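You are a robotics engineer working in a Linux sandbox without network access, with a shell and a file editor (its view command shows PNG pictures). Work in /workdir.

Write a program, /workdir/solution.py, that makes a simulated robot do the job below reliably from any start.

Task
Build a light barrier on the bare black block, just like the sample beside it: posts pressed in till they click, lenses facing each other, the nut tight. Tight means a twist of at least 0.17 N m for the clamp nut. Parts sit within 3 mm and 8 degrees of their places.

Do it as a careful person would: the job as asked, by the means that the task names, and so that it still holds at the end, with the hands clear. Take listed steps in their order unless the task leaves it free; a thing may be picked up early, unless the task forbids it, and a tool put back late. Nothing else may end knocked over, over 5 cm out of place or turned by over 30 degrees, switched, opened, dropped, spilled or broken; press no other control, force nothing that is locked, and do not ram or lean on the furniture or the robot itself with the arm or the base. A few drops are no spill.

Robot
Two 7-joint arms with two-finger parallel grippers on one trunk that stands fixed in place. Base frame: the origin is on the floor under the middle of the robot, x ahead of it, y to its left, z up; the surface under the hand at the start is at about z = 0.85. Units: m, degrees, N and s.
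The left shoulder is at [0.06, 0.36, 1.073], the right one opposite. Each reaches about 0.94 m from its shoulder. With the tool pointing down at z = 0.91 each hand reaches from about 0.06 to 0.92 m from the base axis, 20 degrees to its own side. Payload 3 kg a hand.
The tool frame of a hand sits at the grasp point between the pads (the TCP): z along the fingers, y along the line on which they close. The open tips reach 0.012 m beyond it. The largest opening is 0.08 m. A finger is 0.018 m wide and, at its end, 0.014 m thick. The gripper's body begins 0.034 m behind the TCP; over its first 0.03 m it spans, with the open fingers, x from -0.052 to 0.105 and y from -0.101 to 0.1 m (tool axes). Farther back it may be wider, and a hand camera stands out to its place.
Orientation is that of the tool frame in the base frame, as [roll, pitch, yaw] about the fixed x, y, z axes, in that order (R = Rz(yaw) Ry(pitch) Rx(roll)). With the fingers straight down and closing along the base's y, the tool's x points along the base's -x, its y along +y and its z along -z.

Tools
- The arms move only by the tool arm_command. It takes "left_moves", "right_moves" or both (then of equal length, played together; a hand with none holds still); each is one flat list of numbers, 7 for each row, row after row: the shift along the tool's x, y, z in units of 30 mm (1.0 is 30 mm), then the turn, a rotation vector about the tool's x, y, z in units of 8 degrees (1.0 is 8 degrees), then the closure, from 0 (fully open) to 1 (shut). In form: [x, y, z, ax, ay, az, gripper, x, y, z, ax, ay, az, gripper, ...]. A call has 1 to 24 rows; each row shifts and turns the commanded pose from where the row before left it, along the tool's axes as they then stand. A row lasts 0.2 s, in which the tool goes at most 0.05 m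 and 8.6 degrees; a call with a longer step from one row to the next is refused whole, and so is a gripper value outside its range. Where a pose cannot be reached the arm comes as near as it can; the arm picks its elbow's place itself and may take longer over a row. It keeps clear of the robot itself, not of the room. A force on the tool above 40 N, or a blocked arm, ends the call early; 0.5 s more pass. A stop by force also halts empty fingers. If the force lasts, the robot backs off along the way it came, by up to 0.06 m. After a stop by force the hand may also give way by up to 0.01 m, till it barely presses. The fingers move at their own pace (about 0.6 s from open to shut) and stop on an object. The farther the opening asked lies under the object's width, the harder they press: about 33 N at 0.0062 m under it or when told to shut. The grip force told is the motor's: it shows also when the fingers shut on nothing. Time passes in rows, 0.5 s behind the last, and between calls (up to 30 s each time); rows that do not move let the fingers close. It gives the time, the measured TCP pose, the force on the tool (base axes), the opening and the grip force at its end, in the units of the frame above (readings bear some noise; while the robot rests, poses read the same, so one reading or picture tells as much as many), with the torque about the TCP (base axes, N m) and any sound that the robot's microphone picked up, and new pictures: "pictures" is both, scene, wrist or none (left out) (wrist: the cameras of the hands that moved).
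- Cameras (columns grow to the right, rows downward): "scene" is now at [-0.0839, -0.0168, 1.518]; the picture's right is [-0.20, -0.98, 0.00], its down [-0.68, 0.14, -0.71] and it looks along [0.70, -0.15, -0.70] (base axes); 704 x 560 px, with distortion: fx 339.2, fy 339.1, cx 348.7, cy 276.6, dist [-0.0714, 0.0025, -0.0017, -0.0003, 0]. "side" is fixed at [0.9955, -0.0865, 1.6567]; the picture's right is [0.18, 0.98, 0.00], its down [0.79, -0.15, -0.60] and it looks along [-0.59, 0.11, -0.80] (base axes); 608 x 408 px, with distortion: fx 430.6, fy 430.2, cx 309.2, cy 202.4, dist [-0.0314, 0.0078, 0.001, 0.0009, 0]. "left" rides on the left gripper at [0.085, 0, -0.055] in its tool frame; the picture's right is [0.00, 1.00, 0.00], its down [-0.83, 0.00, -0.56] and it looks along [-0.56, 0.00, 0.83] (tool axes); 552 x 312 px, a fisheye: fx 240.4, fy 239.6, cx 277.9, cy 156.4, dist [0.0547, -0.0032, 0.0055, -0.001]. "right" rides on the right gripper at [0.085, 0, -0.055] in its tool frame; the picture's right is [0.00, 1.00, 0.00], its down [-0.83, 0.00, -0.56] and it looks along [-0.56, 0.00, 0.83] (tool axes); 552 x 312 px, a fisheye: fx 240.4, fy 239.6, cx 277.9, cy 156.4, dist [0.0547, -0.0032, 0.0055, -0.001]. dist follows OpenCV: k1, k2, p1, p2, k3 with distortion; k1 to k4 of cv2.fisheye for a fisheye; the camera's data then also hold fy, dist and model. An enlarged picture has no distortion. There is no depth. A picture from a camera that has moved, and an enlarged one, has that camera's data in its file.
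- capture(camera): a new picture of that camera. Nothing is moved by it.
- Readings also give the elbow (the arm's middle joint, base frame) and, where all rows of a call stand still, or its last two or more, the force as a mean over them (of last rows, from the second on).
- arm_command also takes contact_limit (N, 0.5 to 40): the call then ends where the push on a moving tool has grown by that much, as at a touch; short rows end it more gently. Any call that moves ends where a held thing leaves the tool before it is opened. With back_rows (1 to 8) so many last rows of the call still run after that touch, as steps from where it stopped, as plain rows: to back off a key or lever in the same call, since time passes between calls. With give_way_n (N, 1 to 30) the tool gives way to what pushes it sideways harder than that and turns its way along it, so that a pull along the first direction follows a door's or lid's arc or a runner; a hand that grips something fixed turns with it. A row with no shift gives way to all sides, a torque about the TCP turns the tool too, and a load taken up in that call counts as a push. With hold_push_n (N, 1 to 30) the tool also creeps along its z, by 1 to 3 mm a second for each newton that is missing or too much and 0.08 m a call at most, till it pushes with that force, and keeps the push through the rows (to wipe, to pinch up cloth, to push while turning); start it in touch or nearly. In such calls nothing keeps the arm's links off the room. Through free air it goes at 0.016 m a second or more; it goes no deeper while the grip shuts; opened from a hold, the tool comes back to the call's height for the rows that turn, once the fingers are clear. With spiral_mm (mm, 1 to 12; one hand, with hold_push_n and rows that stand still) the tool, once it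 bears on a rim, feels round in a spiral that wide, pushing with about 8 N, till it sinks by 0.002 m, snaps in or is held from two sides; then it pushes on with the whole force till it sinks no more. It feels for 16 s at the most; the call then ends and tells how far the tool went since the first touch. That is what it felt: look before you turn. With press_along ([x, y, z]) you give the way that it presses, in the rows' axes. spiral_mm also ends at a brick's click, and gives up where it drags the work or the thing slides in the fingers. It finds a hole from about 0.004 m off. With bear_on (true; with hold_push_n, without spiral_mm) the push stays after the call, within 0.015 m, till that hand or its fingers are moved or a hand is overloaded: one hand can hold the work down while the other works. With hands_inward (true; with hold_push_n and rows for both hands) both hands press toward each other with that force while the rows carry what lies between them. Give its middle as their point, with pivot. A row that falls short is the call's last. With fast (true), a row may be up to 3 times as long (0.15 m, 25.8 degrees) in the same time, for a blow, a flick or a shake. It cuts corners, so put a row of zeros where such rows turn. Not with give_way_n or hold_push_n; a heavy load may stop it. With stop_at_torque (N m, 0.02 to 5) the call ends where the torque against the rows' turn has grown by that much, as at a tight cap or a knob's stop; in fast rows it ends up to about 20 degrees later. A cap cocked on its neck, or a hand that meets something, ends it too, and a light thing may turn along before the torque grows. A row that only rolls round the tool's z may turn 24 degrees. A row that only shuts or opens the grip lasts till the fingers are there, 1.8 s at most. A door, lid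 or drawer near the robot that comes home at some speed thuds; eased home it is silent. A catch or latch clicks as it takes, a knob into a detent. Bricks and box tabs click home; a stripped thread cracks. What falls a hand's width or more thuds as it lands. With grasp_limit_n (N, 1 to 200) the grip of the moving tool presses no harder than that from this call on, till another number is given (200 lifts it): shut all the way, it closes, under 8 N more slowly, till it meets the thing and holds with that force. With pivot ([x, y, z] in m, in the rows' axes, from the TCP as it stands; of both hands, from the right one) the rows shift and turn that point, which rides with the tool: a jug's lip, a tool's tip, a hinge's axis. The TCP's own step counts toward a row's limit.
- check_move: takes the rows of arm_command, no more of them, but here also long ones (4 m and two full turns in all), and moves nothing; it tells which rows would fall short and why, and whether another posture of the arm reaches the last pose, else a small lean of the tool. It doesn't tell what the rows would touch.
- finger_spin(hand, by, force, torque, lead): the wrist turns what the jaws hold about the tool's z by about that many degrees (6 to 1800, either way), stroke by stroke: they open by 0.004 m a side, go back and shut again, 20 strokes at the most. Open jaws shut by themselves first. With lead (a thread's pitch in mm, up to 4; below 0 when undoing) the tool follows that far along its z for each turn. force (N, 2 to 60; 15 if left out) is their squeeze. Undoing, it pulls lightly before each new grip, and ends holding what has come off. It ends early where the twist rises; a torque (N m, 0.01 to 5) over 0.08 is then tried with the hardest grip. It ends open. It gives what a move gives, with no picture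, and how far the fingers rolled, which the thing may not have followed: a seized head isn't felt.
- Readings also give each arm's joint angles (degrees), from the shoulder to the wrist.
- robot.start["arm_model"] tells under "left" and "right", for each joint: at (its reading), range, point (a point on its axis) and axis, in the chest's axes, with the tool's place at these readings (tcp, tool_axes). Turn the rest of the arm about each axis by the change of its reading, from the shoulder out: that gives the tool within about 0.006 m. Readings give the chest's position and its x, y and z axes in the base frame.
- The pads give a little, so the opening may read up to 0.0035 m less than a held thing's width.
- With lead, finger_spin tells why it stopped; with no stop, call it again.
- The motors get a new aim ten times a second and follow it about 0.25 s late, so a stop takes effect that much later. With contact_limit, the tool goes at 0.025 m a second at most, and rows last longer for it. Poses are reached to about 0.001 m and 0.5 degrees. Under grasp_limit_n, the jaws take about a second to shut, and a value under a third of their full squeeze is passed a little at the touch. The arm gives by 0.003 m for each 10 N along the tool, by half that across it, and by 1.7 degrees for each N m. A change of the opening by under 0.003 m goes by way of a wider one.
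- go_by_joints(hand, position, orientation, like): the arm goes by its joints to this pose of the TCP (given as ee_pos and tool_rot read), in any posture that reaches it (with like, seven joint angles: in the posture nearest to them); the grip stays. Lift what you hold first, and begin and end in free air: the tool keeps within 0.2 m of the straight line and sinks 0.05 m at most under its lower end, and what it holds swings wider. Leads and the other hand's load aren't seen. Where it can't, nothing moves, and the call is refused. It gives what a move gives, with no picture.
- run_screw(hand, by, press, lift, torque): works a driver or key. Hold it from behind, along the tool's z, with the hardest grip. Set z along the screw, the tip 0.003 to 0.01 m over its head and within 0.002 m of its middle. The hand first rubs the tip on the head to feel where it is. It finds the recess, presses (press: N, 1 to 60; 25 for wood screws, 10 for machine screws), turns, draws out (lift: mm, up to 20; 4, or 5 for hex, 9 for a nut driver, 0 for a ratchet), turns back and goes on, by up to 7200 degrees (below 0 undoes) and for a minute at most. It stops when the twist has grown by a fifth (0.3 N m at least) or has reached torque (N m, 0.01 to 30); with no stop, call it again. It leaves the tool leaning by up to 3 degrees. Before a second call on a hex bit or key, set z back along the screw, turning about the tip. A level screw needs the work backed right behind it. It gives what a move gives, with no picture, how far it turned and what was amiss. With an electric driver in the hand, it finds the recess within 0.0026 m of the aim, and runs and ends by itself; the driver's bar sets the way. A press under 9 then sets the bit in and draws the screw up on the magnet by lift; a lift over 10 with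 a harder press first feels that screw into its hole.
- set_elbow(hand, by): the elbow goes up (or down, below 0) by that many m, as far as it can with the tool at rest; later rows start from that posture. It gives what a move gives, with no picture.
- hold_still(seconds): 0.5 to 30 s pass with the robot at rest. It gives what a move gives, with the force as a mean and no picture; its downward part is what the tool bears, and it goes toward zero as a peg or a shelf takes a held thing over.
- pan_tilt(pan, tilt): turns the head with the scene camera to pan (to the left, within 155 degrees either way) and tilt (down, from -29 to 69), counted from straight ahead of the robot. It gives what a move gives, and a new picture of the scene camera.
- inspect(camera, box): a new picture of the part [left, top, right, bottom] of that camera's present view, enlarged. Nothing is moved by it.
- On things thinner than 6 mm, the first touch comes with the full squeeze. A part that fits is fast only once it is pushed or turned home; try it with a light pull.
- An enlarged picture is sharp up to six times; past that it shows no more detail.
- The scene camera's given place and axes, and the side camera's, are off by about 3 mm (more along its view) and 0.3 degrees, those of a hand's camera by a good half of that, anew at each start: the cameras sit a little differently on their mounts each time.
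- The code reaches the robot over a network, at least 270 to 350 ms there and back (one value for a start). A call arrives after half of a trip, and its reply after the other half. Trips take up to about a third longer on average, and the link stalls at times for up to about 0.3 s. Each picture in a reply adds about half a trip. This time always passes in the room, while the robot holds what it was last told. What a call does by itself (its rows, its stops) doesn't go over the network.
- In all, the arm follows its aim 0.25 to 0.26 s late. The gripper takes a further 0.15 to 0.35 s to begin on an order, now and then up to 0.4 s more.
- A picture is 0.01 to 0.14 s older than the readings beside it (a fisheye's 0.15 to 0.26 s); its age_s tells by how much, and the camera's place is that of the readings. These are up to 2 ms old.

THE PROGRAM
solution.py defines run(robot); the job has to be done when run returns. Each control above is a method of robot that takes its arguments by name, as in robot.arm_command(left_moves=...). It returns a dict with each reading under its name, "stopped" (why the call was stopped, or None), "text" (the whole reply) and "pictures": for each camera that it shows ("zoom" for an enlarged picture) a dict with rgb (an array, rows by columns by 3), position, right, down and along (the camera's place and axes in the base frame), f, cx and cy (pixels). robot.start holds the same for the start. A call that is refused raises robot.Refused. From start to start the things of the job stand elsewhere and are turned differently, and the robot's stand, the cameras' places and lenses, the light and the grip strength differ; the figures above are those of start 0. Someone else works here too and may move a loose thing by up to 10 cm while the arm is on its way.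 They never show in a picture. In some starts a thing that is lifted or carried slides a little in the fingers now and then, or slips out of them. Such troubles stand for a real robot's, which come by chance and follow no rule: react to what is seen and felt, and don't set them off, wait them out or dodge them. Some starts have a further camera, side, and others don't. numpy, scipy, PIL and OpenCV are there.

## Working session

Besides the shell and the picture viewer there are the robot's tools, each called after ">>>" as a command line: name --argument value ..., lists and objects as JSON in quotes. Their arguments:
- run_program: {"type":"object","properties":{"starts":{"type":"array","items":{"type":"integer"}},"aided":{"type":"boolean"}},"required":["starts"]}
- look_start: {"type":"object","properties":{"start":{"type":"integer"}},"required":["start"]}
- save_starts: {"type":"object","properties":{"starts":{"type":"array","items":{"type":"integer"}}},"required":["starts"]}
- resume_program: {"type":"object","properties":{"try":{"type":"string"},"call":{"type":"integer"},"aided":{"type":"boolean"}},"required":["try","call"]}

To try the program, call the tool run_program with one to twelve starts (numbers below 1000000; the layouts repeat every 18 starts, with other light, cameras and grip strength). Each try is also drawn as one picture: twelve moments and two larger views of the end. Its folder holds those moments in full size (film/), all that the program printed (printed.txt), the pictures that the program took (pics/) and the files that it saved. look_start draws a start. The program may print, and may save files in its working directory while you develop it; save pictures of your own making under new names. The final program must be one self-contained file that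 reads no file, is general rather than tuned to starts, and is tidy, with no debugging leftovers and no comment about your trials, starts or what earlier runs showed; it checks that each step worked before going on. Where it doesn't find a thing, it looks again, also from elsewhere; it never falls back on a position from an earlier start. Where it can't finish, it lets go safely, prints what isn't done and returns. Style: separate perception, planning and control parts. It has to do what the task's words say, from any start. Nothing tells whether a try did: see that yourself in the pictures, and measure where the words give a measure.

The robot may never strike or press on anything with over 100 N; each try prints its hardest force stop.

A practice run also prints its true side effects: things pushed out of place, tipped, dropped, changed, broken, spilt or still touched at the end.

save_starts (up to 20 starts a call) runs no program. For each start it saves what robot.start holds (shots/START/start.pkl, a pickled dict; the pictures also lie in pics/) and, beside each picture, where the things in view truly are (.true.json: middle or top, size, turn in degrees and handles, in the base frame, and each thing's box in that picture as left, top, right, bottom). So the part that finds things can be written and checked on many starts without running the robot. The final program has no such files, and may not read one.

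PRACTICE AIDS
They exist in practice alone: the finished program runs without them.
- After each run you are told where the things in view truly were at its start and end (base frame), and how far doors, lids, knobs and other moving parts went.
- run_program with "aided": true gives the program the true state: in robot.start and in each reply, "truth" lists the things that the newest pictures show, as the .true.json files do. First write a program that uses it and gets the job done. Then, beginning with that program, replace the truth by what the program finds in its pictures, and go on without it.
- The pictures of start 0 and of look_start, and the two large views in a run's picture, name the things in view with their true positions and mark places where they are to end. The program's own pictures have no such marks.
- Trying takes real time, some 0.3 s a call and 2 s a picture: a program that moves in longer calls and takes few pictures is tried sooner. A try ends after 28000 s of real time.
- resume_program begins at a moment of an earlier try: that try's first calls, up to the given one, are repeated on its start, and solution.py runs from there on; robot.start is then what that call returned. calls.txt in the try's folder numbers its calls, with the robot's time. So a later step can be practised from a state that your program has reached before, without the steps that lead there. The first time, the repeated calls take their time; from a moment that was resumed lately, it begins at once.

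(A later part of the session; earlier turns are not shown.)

```bash
cd /workdir && sed -n 420,700p src/b_see.py
```

```text
    pose = frame(*(first + second) / 2, TABLE, yaw) @ frame(y=-SOCKETS[0][1])
    picture.hidden = picture.cover([carry(pose @ STRAP_SEAT, STRAP.hull)])
    amplifier = fit_part([picture], AMPLIFIER, pose @ AMPLIFIER_SEAT, (1, 1, 0.01, 1, 0.01, 0.01)).pose
    facing = turn_by_marks([picture], AMPLIFIER, [amplifier, amplifier @ frame(yaw=180)])
    if facing is None or min(fit.share for fit in fits) < 0.4 or abs(norm(second - first) - 80) > 3:
        return None
    seat = AMPLIFIER_SEAT if facing is amplifier else AMPLIFIER_SEAT @ frame(yaw=180)
    return pose, [(AMPLIFIER, seat), *CLAMP[1:], *zip((POST, POST), POST_SEATS), *zip(heads, HEAD_SEATS)]


def search_holder(picture, area, avoid=()):
    """Looks for a slate-grey plate of the holder's size."""
    tint = cv2.blur(picture.tone('blue'), disc(3 * area_scale(picture, area)).shape)
    slate = np.clip((tint - 0.01) / 0.05, 0, 1) * (picture.hsv[..., 1] < 0.27) * (picture.tone('light') < 0.95)
    other = 1 - np.clip((tint - 0.01) / 0.05, 0, 1)
    groups = [(slate, grid([-41, -3, 3, 41], [-9, 0, 9], [8]))]
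    for side in (-1, 1):
        groups += [(slate, grid(np.linspace(-42, 42, 9), [19 * side], [8])),
                   (other, grid(np.linspace(-40, 40, 9), [27 * side], [8])),
                   (other, grid([50 * side], np.linspace(-18, 18, 5), [8]))]
    return search_pattern(picture, groups, area, avoid)


def table_spots(picture, mask, step):
    """The points of a grid on the table that a mask covers in the picture."""
    spots = grid(*(np.arange(low - 100, high + 100, step) for low, high in WORK_AREA), [TABLE])
    pixels = picture.project(spots)
    return spots[(sample(mask, pixels) > 0.5) & picture.shows(pixels)]


def find_bare_table(picture, movable):
    """Points with only perforated table round them, once the `movable` bodies are gone."""
    scale = area_scale(picture, WORK_AREA)
    light = picture.tone('light')
    web = cv2.morphologyEx(light, cv2.MORPH_CLOSE, disc(9 * scale))
    perforated = cv2.blur(web - light, disc(16 * scale).shape) > 0.04 * web
    bare = np.float32(perforated & (web > 0.55) & (picture.mask('yellow') == 0) | picture.cover(movable, 12 * scale))
    spots = table_spots(picture, bare, 12)
    surroundings = np.concatenate([ring(0, 0, 0, radius) for radius in (8, 17, 26, 35)])
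    return spots[sample(bare, picture.project(spots[:, None] + surroundings)).mean(1) > 0.97]


def find_controller(picture):
    """Points that fill the controller, which stands behind its steel-blue panel."""
    scale = area_scale(picture, WORK_AREA)
    hue, saturation, value = picture.hsv.transpose(2, 0, 1)
    panel = np.uint8((np.abs(hue - 205) < 25) & (saturation > 0.22) & (value > 0.2))
    panel = cv2.morphologyEx(cv2.morphologyEx(panel, cv2.MORPH_OPEN, disc(2)), cv2.MORPH_CLOSE, disc(24 * scale))
    contour = max(cv2.findContours(panel, cv2.RETR_EXTERNAL, cv2.CHAIN_APPROX_SIMPLE)[0], key=cv2.contourArea,
                  default=np.zeros((1, 1, 2), np.int32))
    covered = np.zeros_like(panel)
    if cv2.contourArea(contour) > (50 * scale) ** 2:
        cv2.fillConvexPoly(covered, cv2.convexHull(contour), 1)
    return np.concatenate([table_spots(picture, covered, 12) + [0, 0, height] for height in range(10, 135, 15)])


def find_cables(picture, known):
    """Points on the yellow cables. The `known` bodies are none."""
    free = 1 - picture.cover(known, 6 * area_scale(picture, WORK_AREA))
    return table_spots(picture, picture.mask('yellow') * free, 4) + [0, 0, 6]


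# ---- Finding the coloured parts, however they lie ------------------------------------------

COMPASS = ring(0, 0, 0, 1, 24)[:, :2]
RANDOM = np.random.default_rng(0)


def level_at(picture, pixel, blocks):
    """The height of what a pixel shows: the top of one of the blocks, or else the table."""
    point = picture.on_level(pixel, TABLE + BLOCK[1, 2])
    on_block = any(np.all(np.abs(carry(inv(block), point)[:2]) < BLOCK[1, :2]) for block in blocks)
    return point[2] if on_block else TABLE


def match_blob(picture, part, extents, blocks):
    """The upright pose whose outline reaches as far each way as a blob, and the misfit."""
    pixel = 2 * COMPASS.T @ extents / len(COMPASS)
    level = level_at(picture, pixel, blocks)
    height = level + part.centre[2]
    place = picture.on_level(pixel, height)
    best = (None, np.inf)
    for yaw in np.arange(0, part.period, 3.0):
        gaps = extents - (picture.project(carry(frame(*place[:2], level, yaw), part.corners)) @ COMPASS.T).max(0)
        shift = 2 * COMPASS.T @ gaps / len(COMPASS)
        misfit = np.sqrt(np.mean((gaps - COMPASS @ shift) ** 2)) / picture.scale(place)
        if misfit < best[1]:
            best = (frame(*picture.on_level(picture.project(place) + shift, height)[:2], level, yaw), misfit)
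    return best


@dataclass
class Sighting:
    picture: Picture
    extents: np.ndarray     # how far the part's blob reaches each way of the compass
    pose: np.ndarray        # where the part would stand if it stood upright


def find_part(picture, part, near, reach, blocks, taken, ruled_out):
    """A sighting of a part within `reach` of the point `near`, or None.

    It may lie on one of the `blocks`, but not within the convex bodies in `taken`, nor by the points in `ruled_out`.
    """
    scale = picture.scale(near)
    mask = cv2.morphologyEx(picture.mask(part.colour), cv2.MORPH_CLOSE, disc(1.5 * scale))
    mask *= 1 - picture.cover(taken, 1 + 1.5 * scale)
    if part in (AMPLIFIER, NUT):    # the cables are yellow too, but thin
        mask = cv2.morphologyEx(mask, cv2.MORPH_OPEN, disc(7 * scale))
    longest, thinnest = 2 * norm(part.corners - part.centre, axis=1).max(), np.ptp(part.corners, axis=0).min()
    best = (None, 5.0)
    for contour in cv2.findContours(mask, cv2.RETR_EXTERNAL, cv2.CHAIN_APPROX_NONE)[0]:
        blob = contour[:, 0]
        if len(blob) < 30 * scale or not picture.shows(blob, 0).all():
            continue
        extents = (blob @ COMPASS.T).max(0) + 0.3
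        pose, misfit = match_blob(picture, part, extents, blocks)
        widths = (extents + np.roll(extents, len(COMPASS) // 2)) / picture.scale(part.middle(pose))
        distance = norm(pose[:2, 3] - near[:2])
        if (0.6 * longest < widths.max() < 1.35 * longest and widths.min() > 0.7 * thinnest and distance < reach
                and norm(ruled_out[:, :2] - pose[:2, 3], axis=1).min(initial=99) > 35
                and misfit + distance / 250 < best[1]):
            best = (Sighting(picture, extents, pose), misfit + distance / 250)
    return best[0]


def climb(score, poses, shift, turn, hops=(), brood=40):
    """Tries random small moves, and the given hops, on each pose and keeps the best.

    Returns the poses and their scores, the best first.
    """
    sizes = RANDOM.uniform(0.1, 1, (len(poses) * brood, 1))
    shifts, turns = sizes * RANDOM.normal(size=(2, len(sizes), 3))
    moves = frames(shifts * shift, Rotation.from_rotvec(turns * turn, degrees=True)).reshape(-1, brood, 4, 4)
    moves[:, :len(hops) + 1] = [np.eye(4), *hops]
    trials = poses[:, None] @ moves
    scores = score(trials.reshape(-1, 4, 4)).reshape(-1, brood)
    order = np.argsort(-scores.max(1))
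    return trials[order, scores.argmax(1)[order]], scores.max(1)[order]


def pixels_for(picture, poses, points):
    """The pixels of a thing's points, for each of many poses of it."""
    seen = (inv(picture.camera) @ poses).astype(np.float32)
    return picture.pixels(np.float32(points) @ seen[:, :3, :3].transpose(0, 2, 1) + seen[:, None, :3, 3])


def triangulate(sightings, part):
    """The point where the lines of sight to a part's blobs meet."""
    system, wanted = 1e-3 * np.eye(3), 1e-3 * part.middle(sightings[-1].pose)
    for sighting in sightings:
        ray = part.middle(sighting.pose) - sighting.picture.eye
        across = np.eye(3) - np.outer(ray, ray) / (ray @ ray)
        system, wanted = system + across, wanted + across @ sighting.picture.eye
    return np.linalg.solve(system, wanted)


def locate_part(sightings, part):
    """Fits a part, but for the symmetry of its outline, to two or more sightings."""
    pictures = [sighting.picture for sighting in sightings]
    middle = triangulate(sightings, part)

    def score(poses):
        total = 0
        for sighting in sightings:
            extents = (pixels_for(sighting.picture, poses, part.corners - part.centre) @ COMPASS.T).max(1)
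            gaps = (sighting.extents - extents) / sighting.picture.scale(middle)
            total = total - (np.log1p(gaps ** 2) * np.where(gaps > 0, 1, 0.5)).mean(1)
        return total

    flat = [frame(*middle, yaw) @ face for face in FACES[:5] for yaw in range(0, 180, 6)]
    poses = np.concatenate([flat, frames(np.tile(middle, (1500, 1)), Rotation.from_quat(RANDOM.normal(size=(1500, 4))))])
    poses = poses[np.argsort(-score(poses))]
    for count, shift, turn in ((30, 1.5, 8),) * 3 + ((10, 0.5, 3),) * 4:
        poses, _ = climb(score, poses[:count], shift, turn)
    fits = [fit_part(pictures, part, pose @ frame(*-part.centre), ANY_WAY) for pose in poses[:3]]
    return max(fits, key=lambda fit: fit.share)


def mark_evidence(picture, part, pose, radius):
    """1 where a round mark shows at this pose, -1 where the face is bare there, 0 where it is out of sight."""
    sight = carry(inv(pose), picture.eye)
    spot = np.concatenate([ring(0, 0, 0, share * radius, 12) for share in (0.3, 0.6)])
    inside, outside = (picture.project(carry(pose, points)) for points in (spot, ring(0, 0, 0, radius + 1.5)))
    coloured = picture.mask(part.colour)
    face = outside[sample(coloured, outside) > 0.9]
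    if len(face) < 5 or sample(picture.hidden, inside).any():
        return 0.0
    light = picture.tone('light')
    odd = (sample(coloured, inside) < 0.5) | (np.abs(sample(light, inside) / np.median(sample(light, face)) - 1) > 0.17)
    return float(np.clip((odd.mean() - 0.45) / 0.3, -1, 1) * np.clip((sight[2] / norm(sight) - 0.15) / 0.15, 0, 1))


def support_evidence(part, pose):
    """Speaks for a pose that rests on the table or at the level of the block, and against one under the table."""
    height = carry(pose, part.hull)[:, 2].min() - TABLE
    return -2 if height < -2.5 else int(min(abs(height), abs(height - BLOCK[1, 2])) < 2)


def turn_by_marks(pictures, part, poses):
    """Of several poses with the same outline, the one that the part's marks show, or None."""
    evidence = [support_evidence(part, pose) + sum(mark_evidence(picture, part, pose @ mark, radius)
                                                   for picture in pictures for mark, radius in part.marks)
                for pose in poses]
    second, best = np.argsort(evidence)[-2:]
    return poses[best] if evidence[best] - evidence[second] > 0.9 else None


def orient_part(pictures, part, pose):
    """The whole pose of a part whose outline has been fitted, or None. The strap has no upper side."""
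    pose = turn_by_marks(pictures, part, [twin for twin in part.look_alikes(pose) if part is not STRAP or twin[2, 2] >= 0])
    return None if pose is None else part.settled(pose)


# ---- Finding a clear post by its faint edges ------------------------------------------------

POST_SHOWS = 110            # the least score of a post that is really there
POST_EDGES = np.concatenate([edges_of(column(0, 0, 26, 11.6, 15.6, -26)), edges_of(column(0, 0, 35, 7.6, 7.6, 26))])
POST_HOPS = [frame(yaw=90), frame(roll=180), frame(yaw=90, roll=180), *(frame(z=z) for z in (-18, -9, 9, 18)),
             frame(x=12), frame(x=-12), frame(y=16), frame(y=-16)]


def faint_lines(picture):
    """At each pixel, the strength of a faint line and twice the angle of its normal, as a vector."""
    light = cv2.GaussianBlur(picture.rgb.mean(2), (0, 0), 1.2)
    xx, yy, xy = (cv2.Sobel(light, cv2.CV_32F, *order, scale=0.25) for order in ((2, 0), (0, 2), (1, 1)))
    coloured = np.uint8((picture.hsv[..., 1] > 0.35) & (picture.hsv[..., 2] > 0.3))
    plain = (cv2.morphologyEx(picture.tone('light'), cv2.MORPH_GRADIENT, disc(9)) < 0.33) & (cv2.dilate(coloured, disc(5)) == 0)
    lines = cv2.GaussianBlur(np.dstack([xx - yy, 2 * xy]) * ((xx + yy) * plain)[..., None], (0, 0), 1.5)
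    strength = norm(lines, axis=2) + 1e-12
    noise = 15 * np.median(np.abs(xx + yy)[plain]) ** 2 + 1e-9
    weight = np.log1p(np.minimum(strength / noise, 40)) / strength * plain * (picture.hidden == 0)
    return np.float32(lines * weight[..., None])


def edge_score(pictures, lines, near, blur, edges, spacing):
    """A function that tells for many poses how well the edges of a post would lie on faint lines."""
    layers = []
    for picture, layer in zip(pictures, lines):
        scale = picture.scale(near)
        layer = (cv2.GaussianBlur(layer, (0, 0), max(blur * scale, 0.5))
                 - cv2.GaussianBlur(layer, (0, 0), (3 * blur + 4) * scale))
        layer[[0, -1]] = layer[:, [0, -1]] = 0
        layers.append((layer[..., 0] + 1j * layer[..., 1]) / scale)
    counts = np.maximum(np.round(norm(edges[:, 1] - edges[:, 0], axis=1) / spacing).astype(int), 1)
    owner = np.repeat(np.arange(len(edges)), counts)
    shares = np.concatenate([(np.arange(count) + 0.5) / count for count in counts])

    def score(poses):
        total = 0
        for picture, layer in zip(pictures, layers):
            ends = (pixels_for(picture, poses, edges.reshape(-1, 3)) @ [1, 1j]).reshape(len(poses), -1, 2)
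            runs = ends[..., 1] - ends[..., 0]
            pixels = ends[:, owner, 0] + runs[:, owner] * shares + (0.5 + 0.5j)
            found = layer[np.clip(pixels.imag, 0, len(layer) - 1).astype(int),
                          np.clip(pixels.real, 0, layer.shape[1] - 1).astype(int)]
            total = total - (found * (np.conj(runs ** 2) / (abs(runs) + 1e-6) / counts)[:, owner]).real.sum(1)
        return total / len(pictures) * (poses[:, 2, 3] - 26 * np.abs(poses[:, 2, 2]) > TABLE - 3)
    return score


def locate_post(pictures, near, reach, count=40000):
    """The pose of a post that lies, leans or stands within `reach` of a point, and how clearly it shows."""
    lines = [faint_lines(picture) for picture in pictures]
    kinds = RANDOM.integers(0, 5, count)    # twice on the table; lying higher up; standing; leaning
    tilts = np.select([kinds < 3, kinds == 3], [90, 0], RANDOM.uniform(25, 90, count))
    levels = RANDOM.choice([0, 8, 28, 28, 37], count) * np.select([kinds < 2, kinds < 4], [0, 1], RANDOM.random(count))
    heights = TABLE + levels + 26 * np.cos(np.radians(tilts)) + 7 * np.sin(np.radians(tilts))
    angles = np.column_stack([RANDOM.choice([0, 90], count), tilts, RANDOM.uniform(0, 360, count)])
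    poses = frames(np.column_stack([near[:2] + RANDOM.uniform(-reach, reach, (count, 2)), heights]),
                   Rotation.from_euler('zyz', angles, degrees=True))
    long_edges = POST_EDGES[norm(POST_EDGES[:, 1] - POST_EDGES[:, 0], axis=1) > 30]
    poses = poses[np.argsort(-edge_score(pictures, lines, near, 4, long_edges, 10)(poses))]
    for blur, kept, rounds in ((3, 300, 2), (1.5, 150, 5), (0.7, 50, 8), (0.25, 12, 15)):
        score = edge_score(pictures, lines, near, blur, POST_EDGES, max(3 * blur, 2))
        for _ in range(rounds):
            poses, scores = climb(score, poses[:kept], blur * np.array([1.5, 1.5, 3]), blur * np.array([3, 3, 10]), POST_HOPS)
    return poses[0] @ frame(*-POST.centre), scores[0]
```

```bash
cd /workdir && cat src/c_plan.py
```

```text
# ======================================================================================
# Planning
# ======================================================================================

SHOULDERS = {'left': np.array([60, 360, 1073.0]), 'right': np.array([60, -360, 1073.0])}
MIRROR = {'left': 1, 'right': -1}
FINGERS_DOWN = frame(pitch=180)
CAMERA_MOUNT = frame(85, 0, -55, yaw=90, roll=-34.235)
WIND_LIMIT = 147            # how far the last joint may turn from the middle of its range
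STRETCH_LIMIT = 710         # how far the wrist may be from the shoulder
TILT_LIMIT = 72             # how far the fingers may point away from straight down
OPEN = 80.0
FINGER_ROOM = 12            # how much wider than a part the fingers open
NOWHERE = np.zeros((0, 3))


# ---- The arms and the hands ----------------------------------------------------------------

def tool_pose(x, y, z, heading, lean=0.0):
    """Fingers down and leaning towards `heading`, which is also the way the hand's camera looks."""
    return frame(x, y, z, heading, -lean) @ FINGERS_DOWN


def parking_pose(side):
    return tool_pose(360, 430 * MIRROR[side], TABLE + 300, 0)


def backed_off(tool, distance):
    """The pose from which the pads come down to this one without moving sideways."""
    up = np.array([0, 0, 1]) - tool[2, 1] * tool[:3, 1]
    return frame(*distance * up / norm(up)) @ tool


def heading_of(tool):
    return np.degrees(np.arctan2(-tool[0, 1], tool[1, 1]))


def bearing(side, point):
    return np.degrees(np.arctan2(*(point[:2] - SHOULDERS[side][:2])[::-1]))


def wind_of(side, tool):
    """About how far the last joint stands from the middle of its range."""
    return wrap(MIRROR[side] * (heading_of(tool) - bearing(side, tool[:3, 3])) + 45)


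def heading_at(side, point, wind):
    return bearing(side, point) + MIRROR[side] * (wind - 45)


def wrist_of(side, tool):
    """How far the wrist is from the shoulder, and how far the last joint is from the middle of its range."""
    axis = tool[:3, 2]
    reach = tool[:3, 3] - 207 * axis - SHOULDERS[side]
    outward = reach - (reach @ axis) * axis
    outward /= norm(outward)
    roll = np.degrees(np.arctan2(-outward @ tool[:3, 1], -outward @ tool[:3, 0]))
    return norm(reach - 88 * outward), max(abs(wrap(MIRROR[side] * roll + 45)), abs(wind_of(side, tool)))


def strain(side, tool):
    """How awkward a pose is for an arm: 0 where it is easy, infinite where it is out of reach."""
    stretch, wind = wrist_of(side, tool)
    tilt = 180 - tilt_of(tool)
    if not 235 < stretch < STRETCH_LIMIT or wind > WIND_LIMIT or tilt > TILT_LIMIT:
        return np.inf
    return max(stretch - 680, 270 - stretch, 0) / 25 + max(wind - 125, 0) / 20 + tilt / 45 + max(tilt - 45, 0) / 8


def hand_boxes(opening, stroke=0):
    """The room that a hand takes up, as (low, high) corners in the tool's frame: fingers, then body.

    The fingers may open further by `stroke`.
    """
    shut, wide = opening / 2, (opening + stroke) / 2
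    fingers = [((-9, shut, -10), (9, wide + 14, 12)), ((-11, shut, -34), (11, wide + 26, -10))]
    fingers += [((x0, -y1, z0), (x1, -y0, z1)) for (x0, y0, z0), (x1, y1, z1) in fingers]
    body = [((-22, -103, -60), (22, 103, -36)), ((-30, -103, -105), (30, 103, -60)), ((-53, -21, -105), (0, 21, -38)),
            ((65, -16, -80), (106, 16, -34)), ((0, -7, -105), (80, 7, -60)), ((-65, -65, -200), (65, 65, -105))]
    return np.array(fingers + body, float)


def headroom(pose, boxes):
    """How high above the table the lowest corner of these boxes is."""
    return pose[2, 3] + np.minimum(boxes[:, 0] * pose[2, :3], boxes[:, 1] * pose[2, :3]).sum(1).min() - TABLE


def clears_table(tool, boxes):
    return headroom(tool, boxes[:4]) >= 0.9 and headroom(tool, boxes[4:]) >= 3.5


def gaps(points, pose, boxes):
    """The least distance, up to 30, from the points to each of the boxes given in the frame `pose`."""
    points = points[points[:, 2] > TABLE + headroom(pose, boxes) - 30]
    local = (points - pose[:3, 3]) @ pose[:3, :3]
    local = local[((local > boxes[:, 0].min(0) - 30) & (local < boxes[:, 1].max(0) + 30)).all(1)][:, None]
    outside = np.maximum(np.maximum(boxes[:, 0] - local, local - boxes[:, 1]), 0)
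    return np.sqrt(np.einsum('pbk,pbk->pb', outside, outside).min(0, initial=900.0))


def awkwardness(side, tool, width, obstacles, margin):
    """How awkward it is to come down to this pose round a part; infinite if it cannot be done.

    The fingers would like to keep `margin` away from the obstacles.
    """
    boxes = hand_boxes(width, FINGER_ROOM)
    if not clears_table(tool, boxes):
        return np.inf
    tips, body = headroom(tool, boxes[:4]), headroom(tool, boxes[4:])
    cost = max(strain(side, tool), strain(side, raised(tool, max(TABLE + 125 - tool[2, 3], 0))))
    for height in (0, 15, 30, 50) if tool[2, 2] > -0.999 else (0,):
        if cost == np.inf:
            break
        room = gaps(obstacles, backed_off(tool, height), boxes)
        if room[:4].min() < 1.2 or room[4:].min() < 3.5:
            return np.inf
        if height == 0:
            cost += (max(3 - tips, 0) / 4 + max(10 - min(body, *room[4:]), 0) / 3
                     + max(margin - room[:4].min(), 0) ** 2 / 5)
    return cost


# ---- The things on the table ---------------------------------------------------------------

def surface(box, spacing=5.0):
    """Points on the faces of a box."""
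    points = grid(*(np.linspace(low, high, int((high - low) / spacing) + 2) for low, high in zip(*box)))
    return points[(np.isclose(points, box[0]) | np.isclose(points, box[1])).any(1)]


BLOCK_POINTS = np.concatenate([surface(BLOCK, 7), *map(surface, BLOCK_FITTINGS)])
HOLDER_POINTS = np.concatenate([surface(HOLDER), *map(surface, HOLDER_FITTINGS)])
PART_POINTS = {part: surface(part.box) for part in (*COLOURED_PARTS, POST)}


@dataclass
class World:
    """What is known of the things on the table."""
    block: np.ndarray = None
    sample: np.ndarray = None
    holder: np.ndarray = None
    design: list = field(default_factory=lambda: [*CLAMP, *zip(HEADS, HEAD_SEATS)])    # the sample's parts and seats
    mounted: list = field(default_factory=list)                 # those of them that are on the block
    loose: dict = field(default_factory=dict)                   # part: its pose; a post only if out of the holder
    stocked: list = field(default_factory=lambda: list(HOLDER_SEATS))
    clutter: np.ndarray = field(default_factory=NOWHERE.copy)   # points on other things
    bare_table: np.ndarray = field(default_factory=NOWHERE.copy)
    mishaps: list = field(default_factory=list)                 # poses of the tool at which a grasp failed

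    def placed(self, but=None):
        """Every part that is not in a hand, with its pose, but for the one at the pose `but`."""
        parts = list(self.loose.items())
        for base, seats in ((self.block, self.mounted), (self.sample, self.design),
                            (self.holder, [(POST, seat) for seat in self.stocked])):
            parts += [(part, base @ seat) for part, seat in seats if base is not None]
        return [(part, pose) for part, pose in parts if but is None or apart(pose, but) > 2]

    def bases(self):
        """The pose, the body, the fittings and the points of the block, the sample and the holder."""
        shapes = [(BLOCK, BLOCK_FITTINGS, BLOCK_POINTS)] * 2 + [(HOLDER, HOLDER_FITTINGS, HOLDER_POINTS)]
        return [(pose, *shape) for pose, shape in zip((self.block, self.sample, self.holder), shapes)
                if pose is not None]

    def obstacles(self, but=None):
        return np.concatenate([self.clutter, *(carry(pose, points) for pose, *_, points in self.bases()),
                               *(carry(pose, PART_POINTS[part]) for part, pose in self.placed(but))])

    def opaque_parts(self, but=None):
        return [carry(pose, part.hull) for part, pose in self.placed(but) if part is not POST]

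    def rivals(self, part):
        """The corners of the other parts that have about the colour of this loose one."""
        return [carry(pose, other.hull) for other, pose in self.placed(self.loose.get(part))
                if other is part or {other, part} == {AMPLIFIER, NUT}]

    def take(self, part, pose):
        """Notes that the part at this pose is now in a hand."""
        if self.loose.pop(part, None) is None:
            self.stocked = [seat for seat in self.stocked if apart(self.holder @ seat, pose) > 10]

    def shift_rough_places(self, shift):
        """Corrects what has only been seen from afar."""
        self.sample, self.holder = frame(*shift) @ self.sample, frame(*shift) @ self.holder
        self.loose = {part: frame(*shift) @ pose for part, pose in self.loose.items()}
        self.clutter, self.bare_table = self.clutter + shift, self.bare_table + shift


# ---- Routes and views ----------------------------------------------------------------------

def between(side, start, end, step=40.0, turn=8.0):
    """Poses on the straight way from `start` to `end`, turning the way that the wrist allows."""
    winds = wind_of(side, start), wind_of(side, end)
    leans = [Rotation.from_matrix((frame(yaw=-heading_of(pose)) @ pose)[:3, :3]) for pose in (start, end)]
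    change = (leans[1] * leans[0].inv()).as_rotvec()
    swing = MIRROR[side] * (winds[1] - winds[0]) + bearing(side, end[:3, 3]) - bearing(side, start[:3, 3])
    if apart(start, end) < 60 and twist(start, end) < 20:
        swing = wrap(swing)
    count = int(max(apart(start, end) / step, (abs(swing) + np.degrees(norm(change))) / turn)) + 1
    poses = []
    for share in np.arange(1, count + 1) / count:
        pose = frame(*(start[:3, 3] + share * (end[:3, 3] - start[:3, 3])), heading_of(start) + share * swing)
        pose[:3, :3] = pose[:3, :3] @ (Rotation.from_rotvec(share * change) * leans[0]).as_matrix()
        poses.append(pose)
    return poses


def through(side, corners, step, turn):
    """Poses on the way through the corners. Each corner comes twice, so that the arm does not cut it."""
    poses = [corners[0]]
    for corner in corners[1:]:
        if apart(poses[-1], corner) > 0.5 or twist(poses[-1], corner) > 0.5:
            poses += between(side, poses[-1], corner, step, turn) + [corner]
    return poses


def plan_route(side, start, goal, obstacles, opening, load=None):
    """Waypoints up, across and down, as low as is clear of things.

    `load` is the part in the hand and its pose in the tool's frame.
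    """
    boxes = hand_boxes(opening)

    def clear(tool):
        shapes = [(tool, boxes)] + ([(tool @ load[1], load[0].box[None])] if load else [])
        return all(headroom(*shape) > 20 and gaps(obstacles, *shape).min() > 11 for shape in shapes)

    def overstretch(corners):
        return max(wrist_of(side, pose)[0] for pose in through(side, corners, 20, 8)) - STRETCH_LIMIT - 3

    inward = SHOULDERS[side][:2] - (start[:2, 3] + goal[:2, 3]) / 2
    for height in min(start[2, 3], goal[2, 3]) + np.arange(0, 260, 8):
        first, last = (raised(pose, max(height - pose[2, 3], 0)) for pose in (start, goal))
        if clear(first) and clear(last):
            bends = [frame(*bend * inward / norm(inward)) for bend in (0, 30, 60, 100, 150)]
            ways = [[first, bend @ first, bend @ last, last] for bend in bends]
            corners = next((way for way in ways if overstretch(way) < 0), ways[-1])
            if all(map(clear, through(side, corners, 12, 7))):
                return [start, *corners, goal]
    raise Trouble(f'there is no clear way for the {side} hand')


def plan_look(side, point, heading, height, obstacles):
    """A pose, turned as nearly to `heading` as may be, from which a hand sees the point."""
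    boxes = hand_boxes(OPEN)
    toward = SHOULDERS[side][:2] - point[:2]
    others = obstacles[norm(obstacles - point, axis=1) > 30] - point
    options = itertools.product(range(-180, 180, 15), (0, 25, 50, 75, 100, 130, -30, -60))
    views = []
    for turn, back in sorted(options, key=lambda option: abs(option[0]) + abs(option[1])):
        tool = tool_pose(*(point[:2] + back * toward / norm(toward)), point[2] + height, heading + turn)
        while gaps(obstacles, tool, boxes).min() < 12:
            tool = raised(tool, 8)
        camera = tool @ CAMERA_MOUNT
        right, down, ahead = carry(inv(camera), point)
        sight = (camera[:3, 3] - point) / norm(camera[:3, 3] - point)
        depth = others @ sight
        blocked = (depth > 0) & (norm(others - depth[:, None] * sight, axis=1) < 12)
        if (abs(right) < 0.5 * ahead and -0.3 < down / ahead < 0.33
                and max(strain(side, tool), strain(side, raised(tool, 30))) < np.inf):
            views.append((blocked.sum(), tool))
            if not blocked.any():
                break
    if not views:
        raise NoView(f'the {side} hand cannot get a view')
    return min(views, key=lambda view: view[0])[1]


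def fresh_heading(side, tool, point, pictures):
    """A heading, not far for the wrist, from which to see a point otherwise than in these pictures."""
    used = [np.degrees(np.arctan2(*(point - picture.eye)[1::-1])) for picture in pictures]

    def merit(wind):
        novelty = min([abs(wrap(heading_at(side, point, wind) - heading)) for heading in used] + [110])
        return novelty - abs(wind - wind_of(side, tool)) / 10 - abs(wind) / 8

    return heading_at(side, point, max(range(-130, 131, 10), key=merit))


def quarters(area):
    """Four overlapping pieces of an area."""
    halves = [((low, low + 0.6 * (high - low)), (high - 0.6 * (high - low), high)) for low, high in area]
    return list(itertools.product(*halves))


# ---- Grasps and transfers ------------------------------------------------------------------

LEANS = (0, 8, -8, 15, -15, 22, -22, 29, -29, 35, -35, 43, -43)
DEPTHS = (8, 6, 4.5, 3, 1, -2)      # how far the fingertips reach below a part's core
SHIFTS = (0, 4, -4, 8, -8, 15, -15, 22, -22)
SKEWS = (0, 20, -20, 35, -35)
TIPPINGS = [tool_pose(0, 0, 0, 0, lean) for lean in (22, 29, 35, 47, -43, -49, -55, -61, -68)]


@dataclass(frozen=True, eq=False)
class Grasp:
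    in_part: np.ndarray     # the tool's pose in the part's frame
    lean: float
    width: float
    cost: float
    square: bool            # the pads lie flat on the part's body, so that it can be placed exactly
    skew: bool              # they meet its edges, which only serves to fetch it out of a corner


@functools.lru_cache(None)
def grasps_of(part, face):
    """The ways to hold a part that lies on this face, the plainest first."""
    is_round = part is NUT and face in (0, 5)
    grasps = []
    for turn, skew in itertools.product(range(0, 360, 30 if is_round else 90), SKEWS[:1 if is_round else None]):
        laid = frame(yaw=turn) @ FACES[face] @ frame(*-np.array(part.core))
        body, hull = carry(laid, part.corners), carry(laid, part.hull)
        length, width, _ = np.ptp(hull, axis=0)
        cos, sin = np.cos(np.radians(skew)), abs(np.sin(np.radians(skew)))
        across = min(width * cos + length * sin, (width + 18 * sin) / cos)
        square = not skew and width < np.ptp(body[:, 1]) + 0.5
        flank = body[body[:, 1] > body[:, 1].max() - 1, 2].max()    # how high its side reaches above the core
        room = max(np.ptp(body[:, 0]) / 2 - 4.5, 4) if square else 0 if skew else 4
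        depths = [depth for depth in DEPTHS if depth + flank >= 4.5 and hull[:, 2].min() < -depth - 1]
        for shift, depth, lean in itertools.product([at for at in SHIFTS if abs(at) <= room], depths, LEANS):
            height = 12 * np.cos(np.radians(lean)) + 9 * abs(np.sin(np.radians(lean))) - depth
            tool = tool_pose(shift, hull[:, 1].max() - width / 2, height, skew, lean)
            cost = (across / 15 + 12 / (depth + flank) + abs(shift) / 6 + (abs(lean) + 5 * bool(lean)) / 12
                    + 4 * (not square) + abs(skew) / 10)
            if carry(inv(tool), hull)[:, 2].min() > -33 and across + 6 < OPEN:
                grasps.append(Grasp(inv(laid) @ tool, lean, across, cost, square, bool(skew)))
    return sorted(grasps, key=lambda grasp: grasp.cost)


def seating_grasps(part, face):
    """Those ways to hold a part on this face in which it could be stood upright."""
    grasps = [grasp for lying_on in {0, face} for grasp in grasps_of(part, lying_on)
              if grasp.square and tilt_of(grasp.in_part) > 180 - TILT_LIMIT
              and tilt_of(FACES[face] @ grasp.in_part) > 180 - TILT_LIMIT]
    return sorted(grasps, key=lambda grasp: grasp.cost)


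@dataclass
class Transfer:
    side: str
    grasp: Grasp
    source: np.ndarray
    target: np.ndarray
    cost: float
    final: bool = False     # the target is the part's seat


def cheapest(transfers):
    return min(filter(None, transfers), key=lambda transfer: transfer.cost, default=None)


def varied(holds, count=10):
    """The cheapest holds that differ in the hand or in the way it points, the plainest grasp first."""
    kept = []
    for hold in sorted(holds, key=lambda hold: hold[2]):
        if len(kept) < count and all(hold[0] != side or twist(hold[1].in_part, grasp.in_part) > 10
                                     for side, grasp, *_ in kept):
            kept.append(hold)
    return sorted(kept, key=lambda hold: hold[1].cost)


def alike(part, pose):
    """The poses that put a part in the same place."""
    turns = {NUT: range(0, 360, 45), POST: (0, 180)}.get(part, (0,))
    return [pose @ frame(yaw=turn) for turn in turns]


def sits_in(part, pose, seat, play):
    """Whether a part stands in its seat, or at most `play` above it."""
    x, y, z = (pose - seat)[:3, 3]
    askew = tilt_of(pose) if part is NUT else twist(pose, nearest(pose, alike(part, seat)))
    return np.hypot(x, y) < 2.5 and -2 < z < play and askew < 4 + play


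def free_spots(world, obstacles, near, count):
    """Bare places on the table, some way apart and well away from tall things, the nearest first."""
    room = np.where(obstacles[:, 2] > TABLE + 70, 100, 42)
    chosen = []
    for spot in world.bare_table[np.argsort(norm(world.bare_table - near, axis=1))]:
        if (len(chosen) < count and all(norm(spot - other) > 35 for other in chosen)
                and np.all(norm(obstacles[:, :2] - spot[:2], axis=1) > room)):
            chosen.append(spot)
    return chosen


def toppled(part, turn):
    """The turn in which a part comes to rest if it is let go in this one, or None if that is unsure."""
    pitches = np.arange(-120, 121)
    x, _, z = carry(turn, part.hull - part.centre).T
    slopes = np.diff((np.outer(np.sin(np.radians(pitches)), x) - np.outer(np.cos(np.radians(pitches)), z)).max(1))
    rests = []
    for start in (114, 126):
        way = 1 if slopes[start] < 0 else -1
        rests.append(pitches[start] + way * np.argmax(way * slopes[start::way] > 0))
    return frame(pitch=max(rests)) @ turn if np.ptp(rests) < 3 else None


@functools.lru_cache(None)
def tumbles(part, face, grasp):
    """Lists (turn, drop, cost): ways to let a part go so far tipped that it comes to rest nearer to upright."""
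    ways, boxes = [], hand_boxes(0)
    for tool in () if grasp.skew else TIPPINGS:
        turn = tool @ inv(grasp.in_part)
        turn[:3, 3] = 0
        tool = part.laid(turn) @ grasp.in_part
        drop = max(4.5 - headroom(tool, boxes[4:]), 1.5 - headroom(tool, boxes[:4]), 0)
        landing = toppled(part, turn) if drop < 13 else None
        if landing is not None and (tilt_of(landing) < 5 or tilt_of(landing) < tilt_of(FACES[face]) - 60):
            ways.append((turn, drop, 4 + twist(turn, landing) / 15 + drop / 4 + tilt_of(landing) / 9))
    return ways


class Move:
    """Works out how to take a part from where it lies towards its seat."""

    def __init__(self, part, source, seat, world, side_costs):
        self.part, self.source, self.seat, self.world, self.side_costs = part, source, seat, world, side_costs
        self.face = face_of(source)
        self.obstacles = world.obstacles(but=source)

    def holds(self, pose, grasps, margin):
        """Yields (side, grasp, cost) for each way to have the fingers round the part at `pose`."""
        for grasp, (side, side_cost) in itertools.product(grasps, self.side_costs.items()):
            tool = pose @ grasp.in_part
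            cost = side_cost + grasp.cost + awkwardness(side, tool, grasp.width, self.obstacles, margin)
            if cost < np.inf:
                failures = sum(apart(tool, other) < 15 and twist(tool, other) < 25 for other in self.world.mishaps)
                yield side, grasp, cost + 3 * failures

    def best_transfer(self, source, holds, targets, margin):
        """The easiest way to take the part from `source` to one of `targets` with one of the holds, or None."""
        best = Transfer(None, None, source, None, np.inf)
        for side, grasp, cost in holds:
            if grasp.cost >= best.cost:
                break
            for target in targets if cost < best.cost else ():
                place = target @ grasp.in_part
                total = (cost + awkwardness(side, place, grasp.width, self.obstacles, margin)
                         + abs(wind_of(side, place) - wind_of(side, source @ grasp.in_part)) / 400)
                if total < best.cost:
                    best = Transfer(side, grasp, source, target, total)
        return best if best.side else None

    def direct(self):
        """A transfer straight to the seat, or None."""
        picks = self.holds(self.source, seating_grasps(self.part, self.face), 6)
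        transfer = self.best_transfer(self.source, picks, alike(self.part, self.seat), 2.4)
        return transfer and replace(transfer, final=True)

    def detour(self):
        """A transfer to a bare place from where the way is easier, or None. Its cost covers all the way."""
        picks = list(self.holds(self.source, grasps_of(self.part, self.face), 6))
        spots = free_spots(self.world, self.obstacles, (self.source[:3, 3] + self.seat[:3, 3]) / 2, 16)
        return cheapest([self.relay(varied(picks), spots), self.tumble(picks, spots) if self.face else None])

    def ways_on(self):
        """The holds by which the part could go on if it lay free, with the cost of all but taking it."""
        lying = self.part.laid(FACES[self.face])

        def usable(grasps):
            return [grasp for grasp in grasps if clears_table(lying @ grasp.in_part, hand_boxes(grasp.width))]

        ways = [hold for seat in alike(self.part, self.seat)[:2]
                for hold in varied(self.holds(seat, usable(seating_grasps(self.part, self.face)), 2.4))]
        ways += varied([(side, grasp, side_cost + grasp.cost + extra + 3) for side, side_cost in self.side_costs.items()
                        for grasp in usable(grasps_of(self.part, self.face) if self.face else ())
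                        for _, _, extra in tumbles(self.part, self.face, grasp)], 4)
        return sorted(ways, key=lambda way: way[2])

    def relay(self, picks, spots):
        """Lays the part down on the same face, where it is easiest to go on with."""
        ways, best = self.ways_on(), None
        for spot, yaw in itertools.product(spots, range(0, 360, 30)):
            first = self.best_transfer(self.source, picks, [self.part.laid(FACES[self.face], spot, yaw)], 6)
            for side, grasp, cost in ways if first else ():
                if best and first.cost + cost + 0.3 > best.cost:
                    break
                cost += first.cost + awkwardness(side, first.target @ grasp.in_part, grasp.width, self.obstacles, 6)
                if cost + 0.3 < (best.cost if best else np.inf):
                    best = replace(first, cost=cost)
        return best

    def tumble(self, picks, spots):
        """Tips the part on to a face that is nearer to upright."""
        ways = [(side, grasp, cost + extra, turn, drop) for side, grasp, cost in picks
                for turn, drop, extra in tumbles(self.part, self.face, grasp)]
        return cheapest(
            self.best_transfer(self.source, [(side, grasp, cost)], [
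                raised(self.part.laid(turn, spot, yaw), drop) for spot in spots for yaw in range(0, 360, 30)], 12)
            for side, grasp, cost, turn, drop in varied(ways, 6))


def plan_step(part, sources, seat, world, side_costs):
    """The next transfer that brings a part from one of the sources towards its seat."""
    moves = [Move(part, source, seat, world, side_costs) for source in sources]
    best = cheapest(move.direct() for move in moves)
    if best is None or best.cost > 11 and part is not POST:
        detour = cheapest(move.detour() for move in moves)
        best = detour if best is None or detour and detour.cost + 2 < best.cost else best
    if best is None:
        raise Trouble(f'there is no way to take hold of the {part.name}')
    return best


def plan_put_down(side, tool, load, width, world):
    """A pose on the bare table at which to be rid of the part in a hand, or None."""
    part, held = load
    obstacles = world.obstacles()
    spots = free_spots(world, obstacles, tool[:3, 3], 12)
    for drop, face in itertools.product((0, 6, 12, 24), FACES):
        targets = [raised(part.laid(face, spot, yaw), drop) for spot in spots for yaw in range(0, 360, 30)]
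        costs = [awkwardness(side, target @ inv(held), width, obstacles, 12) + apart(target, tool) / 100
                 + abs(wind_of(side, target @ inv(held)) - wind_of(side, tool)) / 200 for target in targets]
        if min(costs, default=np.inf) < np.inf:
            return targets[int(np.argmin(costs))]
    return None


def plan_nut_grip(stroke, world, side_costs):
    """The side and the pose with which to begin a clockwise stroke on the nut."""
    nut = world.block @ NUT_SEAT
    obstacles, place = world.obstacles(but=nut), carry(nut, (0, 0, NUT_GRIP))
    options = []
    for side, wind in itertools.product(side_costs, range(-140, 141, 10)):
        start = tool_pose(*place, heading_at(side, place, wind))
        costs = [awkwardness(side, start @ frame(yaw=angle), NUT_WIDTH - 2, obstacles, 6)
                 for angle in np.linspace(0, stroke, stroke // 10 + 1)]
        options.append((max(costs) + side_costs[side], side, start))
    cost, side, start = min(options, key=lambda option: option[0])
    if cost == np.inf:
        raise Trouble('there is no room to turn the nut')
    return side, start
```

```bash
cd /workdir && cat src/d_control.py; cat dev/wrap.py
```

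```text
# ======================================================================================
# Control
# ======================================================================================

class Hand:
    """One arm with its gripper and its camera."""

    def __init__(self, robot, side):
        self.robot, self.side = robot, side
        self.camera = Camera(robot, side)
        self.snapped = False        # whether a snap has been heard
        self.read(robot.start)
        self.aim = self.pose        # the commanded pose, from which the rows count
        self.opening = OPEN         # the commanded opening
        self.load = None            # the part in the fingers and its pose in the tool's frame
        self.lost = None            # a part that has slipped out and the pose from which it fell
        self.camera.shift = (self.pose @ CAMERA_MOUNT - Camera.given_pose(self.camera.full_view))[:3, 3]

    def read(self, reply):
        self.pose = frame(*1000 * np.array(reply[f'{self.side}_ee_pos']), *reply[f'{self.side}_tool_rot'][::-1])
        self.width = 1000 * reply[f'{self.side}_grip_width']
        self.stop = reply.get('stopped') or ''
        self.snapped |= any(sound in str(reply.get('heard')) for sound in ('snap', 'click'))

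    def rows(self, poses):
        """The argument of a call that takes the tool through these poses."""
        rows = []
        for before, pose in zip([self.aim, *poses], poses):
            step = inv(before) @ pose
            turn = Rotation.from_matrix(step[:3, :3]).as_rotvec(degrees=True)
            rows += [*step[:3, 3] / 30, *turn / 8, 1 - self.opening / OPEN]
        return {f'{self.side}_moves': [round(float(value), 5) for value in rows]}

    def can_reach(self, corners):
        """Whether the arm can go through these poses, as the robot judges it."""
        poses = [self.aim]
        for corner in corners:
            poses += between(self.side, poses[-1], corner, 120, 35)
        return 'fall short' not in self.robot.check_move(**self.rows(poses[1:25]))['text']

    def follow(self, poses, **options):
        """Plays a row for each pose. Returns whether they all ran without a stop."""
        for first in range(0, len(poses), 24):
            start, stretch = self.pose, poses[first:first + 24]
            reply = self.robot.arm_command(**self.rows(stretch), **options)
            self.read(reply)
            halted = self.stop or apart(stretch[-1], self.pose) > 8 or twist(stretch[-1], self.pose) > 4
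            self.aim = self.pose if halted or 'hold_push_n' in options else stretch[-1]
            fell_here = 'left the tool' in self.stop
            if self.load and (fell_here or self.width < 4):
                part, held = self.load
                self.load, self.lost = None, (part, (self.pose if fell_here else start) @ held)
                raise Trouble(f'the {part.name} slipped out of the fingers')
            if halted:
                return False
        return True

    def travel(self, goal, obstacles):
        """Goes to a pose over and clear of the obstacles."""
        if apart(self.aim, goal) < 1 and twist(self.aim, goal) < 1:
            return
        corners = plan_route(self.side, self.aim, goal, obstacles, max(self.width, self.opening), self.load)
        if not self.follow(through(self.side, corners, 25 if self.load else 40, 8)[1:-1]):
            raise Trouble(f'the {self.side} hand did not get to where it should')

    def feel_to(self, goal):
        """Goes straight to a pose, feeling its way. Returns whether it got there without a touch."""
        return self.follow(between(self.side, self.aim, goal, 5), contact_limit=8)

    def settle(self, goal, tolerance):
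        """Works off the error that friction leaves in the joints."""
        for _ in range(5):
            miss = goal[:3, 3] - self.pose[:3, 3]
            askew = twist(goal, self.pose) > 0.6
            if norm(miss * [1, 1, 0.5]) < tolerance and not askew:
                return
            aim = frame(*miss) @ self.aim
            if askew:
                aim[:3, :3] = goal[:3, :3] @ self.pose[:3, :3].T @ aim[:3, :3]
            self.follow(between(self.side, self.aim, aim, 5))

    def shut(self, force=200):
        self.opening = 0
        self.follow([self.aim], grasp_limit_n=force)

    def release(self, room=FINGER_ROOM):
        self.opening, self.load = min(self.width + room, OPEN), None
        self.follow([self.aim])

    def withdraw(self):
        """Draws the open fingers off a part."""
        self.follow(between(self.side, self.aim, backed_off(self.aim, 35), 15))

    def press(self, force, spiral=None):
        """Presses straight down, on request feeling round for a hole."""
        options = {'spiral_mm': spiral} if spiral else {}
        self.follow([self.aim] * 5, hold_push_n=force, press_along=[float(-up) for up in self.aim[2, :3]], **options)

    def roll(self, angle, step, **options):
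        """Turns clockwise about the fingers."""
        angles = np.linspace(0, angle, int(np.ceil(abs(angle) / step)) + 1)[1:]
        self.follow([self.aim @ frame(yaw=angle) for angle in angles], **options)

    def twist_against(self, torque, angle, step):
        """Turns clockwise by up to `angle`. Returns after what turn it met the torque; infinite if it did not."""
        start = self.aim
        self.roll(angle, step, stop_at_torque=torque)
        return abs(wrap(heading_of(start) - heading_of(self.pose))) if 'torque' in self.stop else np.inf

    def look(self, point, radius):
        return self.camera.close_up(carry(inv(self.pose @ CAMERA_MOUNT), point), radius)

    def bodies(self):
        """The corners of what hides things from the hand's camera: the fingers and their load."""
        bodies = [carry(self.pose, corners_of(box)) for box in hand_boxes(self.width)[:4]]
        if self.load and self.load[0] is not POST:
            bodies.append(carry(self.pose @ self.load[1], corners_of(self.load[0].box)))
        return bodies


# ---------------- dev only ----------------
import pickle, time, traceback
np.set_printoptions(precision=1, suppress=True, linewidth=200)
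LOG, TEXT, REPLAY = [], [], False
TNAME = {AMPLIFIER: 'fibre amplifier', STRAP: 'clamp strap', NUT: 'clamp nut', SENDER: 'sender head', RECEIVER: 'receiver head', POST: 'acrylic post'}
class Rec:
    def __init__(s, robot):
        s._r = robot; s.start = robot.start; s.Refused = robot.Refused; s.truth = []; s.t = 0
        s._keep('start', {}, robot.start)
    def _keep(s, name, kw, r):
        s.t = r.get('t', s.t)
        if r.get('pictures'): s.truth = r.get('truth') or []
        if REPLAY: return
        c = dict(r); c['pictures'] = {}
        for k, v in (r.get('pictures') or {}).items():
            v = dict(v); v['sum'] = int(v.pop('rgb').sum()); c['pictures'][k] = v
        LOG.append((name, kw, c))
    def __getattr__(s, name):
        f = getattr(s._r, name)
        def g(**kw):
            r = f(**kw); s._keep(name, kw, r); s.n += 1
            extra = [l[:110] for l in r['text'].split('\n') if 'heard' in l]
            if name != 'inspect' and (r.get('stopped') or extra):
                o = {k: v for k, v in kw.items() if 'moves' not in k and k != 'press_along'}
                say('   ', o, (r.get('stopped') or '')[:150], extra)
            return r
        return g
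    n = 0
R = None
def say(*a): TEXT.append(f'{R.t:6.1f} #{R.n} ' + ' '.join(map(str, a)))
def terr(name, pose, mid, per=360):
    c = carry(pose, mid); ts = [t for t in R.truth if t['name'] == name and 'centre' in t]
    if not ts: return '?'
    t = min(ts, key=lambda t: norm(np.array(t['centre']) * 1e3 - c))
    return f"{c - np.array(t['centre']) * 1e3} {wrap(yaw_of(pose) - t.get('yaw', 0), per):.1f}" + (f" tilt {t['tilt']}" if t.get('tilt') else '')
def perr(part, pose):
    return terr(TNAME[part], pose, part.box.mean(0), 15 if part is NUT else 180 if part is POST else 360)
def hook(owner, name, after):
    get = (lambda: owner[name]) if isinstance(owner, dict) else (lambda: getattr(owner, name))
    try: f = get()
    except (KeyError, AttributeError): return
    def g(*a, **k):
        try: r = f(*a, **k)
        except Trouble as e:
            if not getattr(e, 'said', 0): say('TROUBLE', name, e); e.said = 1
            raise
        m = after(r, *a, **k)
        if m: say(name, m)
        return r
    owner.__setitem__(name, g) if isinstance(owner, dict) else setattr(owner, name, g)
G = globals()
def berr(w): return terr('barrier block', w.block, [0, 0, 34])
def lean_of(T): return np.degrees(np.arcsin(np.clip(T[:3, 2] @ frame(yaw=heading_of(T))[:3, 0], -1, 1)))
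QUIET = [0]
def quiet(owner, name):
    f = owner[name] if isinstance(owner, dict) else getattr(owner, name)
    def g(*a, **k):
        QUIET[0] += 1
        try: return f(*a, **k)
        finally: QUIET[0] -= 1
    owner.__setitem__(name, g) if isinstance(owner, dict) else setattr(owner, name, g)
for n in ('locate_part', 'locate_block', 'read_sample'): quiet(G, n)
quiet(Scout, 'note_neighbours')
hook(G, 'fit_camera_mount', lambda r, *a, **k: f'{np.round(r.values[:6] * [1, 1, 1, 10, 10, 10], 1)} {r.share:.2f}')
for n in ('fit_block', 'locate_block'):
    hook(G, n, lambda r, *a, **k: not QUIET[0] and f"{r.values} {r.share:.2f} n{r.matched} err {terr('barrier block', r.pose, [0, 0, 34])}")
hook(G, 'fit_holder', lambda r, *a, **k: f"{r.share:.2f} n{r.matched} err {terr('post holder', r.pose, [0, 0, 10], 180)}")
hook(G, 'fit_part', lambda r, p, part, *a, **k: not QUIET[0] and f'{part.colour} {r.values} {r.share:.2f} err {perr(part, r.pose)}')
hook(G, 'fit_held', lambda r, p, part, *a, **k: f'{part.colour} {r.values} {r.share:.2f} err {perr(part, r.pose)}')
hook(G, 'locate_part', lambda r, s, part: f'{part.colour} n{len(s)} {r.share:.2f} tilt {tilt_of(r.pose):.0f}')
hook(G, 'locate_post', lambda r, p, near, reach, *a: f'near {near} reach {reach} score {r[1]:.0f} tilt {tilt_of(r[0]):.0f} err {perr(POST, r[0])}')
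hook(G, 'plan_step', lambda r, part, src, seat, *a, **k: r and f'{part.name} {r.side} cost {r.cost:.1f} lean {r.grasp.lean:.0f} tilt {180 - tilt_of(r.target @ r.grasp.in_part):.0f} at {r.grasp.in_part[:3, 3]} {"" if r.final else "RELAY"}')
hook(Scout, 'survey', lambda r, s, *a: ' '.join(f'{p.colour}{P[:2, 3]}' for p, P in s.world.loose.items()))
hook(Scout, 'take_stock', lambda r, s: f'shift {s.scene.shift} bare {len(s.world.bare_table)} block {berr(s.world)} {s.calibrated}')
hook(Scout, 'examine_sample', lambda r, s: terr('sample barrier', s.world.sample, [0, 0, 50]) + str([p.colour for p, _ in s.world.design]))
hook(Scout, 'examine_part', lambda r, s, part: f'{part.colour} face {face_of(r)} tilt {tilt_of(r):.0f} err {perr(part, r)}')
hook(Scout, 'examine_post', lambda r, s: f'face {face_of(r)} tilt {tilt_of(r):.0f} err {perr(POST, r)}')
hook(Scout, 'height_above', lambda r, s, h, part, seat: f'{part.colour} {r:.1f} err {perr(part, s.world.block @ seat)}')
hook(Scout, 'examine_load', lambda r, s, h, *a, **k: h.load and f'w{h.width:.1f} true-off {perr(h.load[0], h.pose @ h.load[1])}')
for n in ('examine_holder', 'examine_block', 'calibrate', 'view', 'recheck'): hook(Scout, n, lambda *a, **k: None)
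for n in ('pick', 'insert', 'set_down', 'tighten_nut', 'run_nut_down', 'mount'): hook(Builder, n, lambda *a, **k: 'done')
hook(Hand, 'can_reach', lambda r, *a, **k: not r and 'NO')
hook(Hand, 'press', lambda r, h, *a, **k: f'{a} snap {h.snapped} z {(h.pose @ h.load[1])[2, 3] - TABLE if h.load else 0:.1f}')
hook(Hand, 'settle', lambda r, h, g, *a, **k: (apart(g, h.pose) > 1 or twist(g, h.pose) > 0.8) and f'left {h.pose[:3, 3] - g[:3, 3]} {twist(g, h.pose):.1f}')
hook(Hand, 'twist_against', lambda r, h, t, a, st: f'{t} -> {r:.0f} wind {wind_of(h.side, h.pose):.0f} w{h.width:.1f} nut {[(t["centre"][2], t["yaw"]) for t in R.truth if t["name"] == "clamp nut"]}')
_run = run
_print = print
def print(*a): say('PRINT', *a); _print(*a)
def run(robot):
    global R
    R = Rec(robot)
    try: _run(R)
    except Exception:
        say(traceback.format_exc()); _print(traceback.format_exc()[-600:])
    _print('t', R.t, 'calls', R.n)
    if not REPLAY:
        pickle.dump(LOG, open('rec.pkl', 'wb')); open('log.txt', 'w').write('\n'.join(TEXT) + '\n')
```

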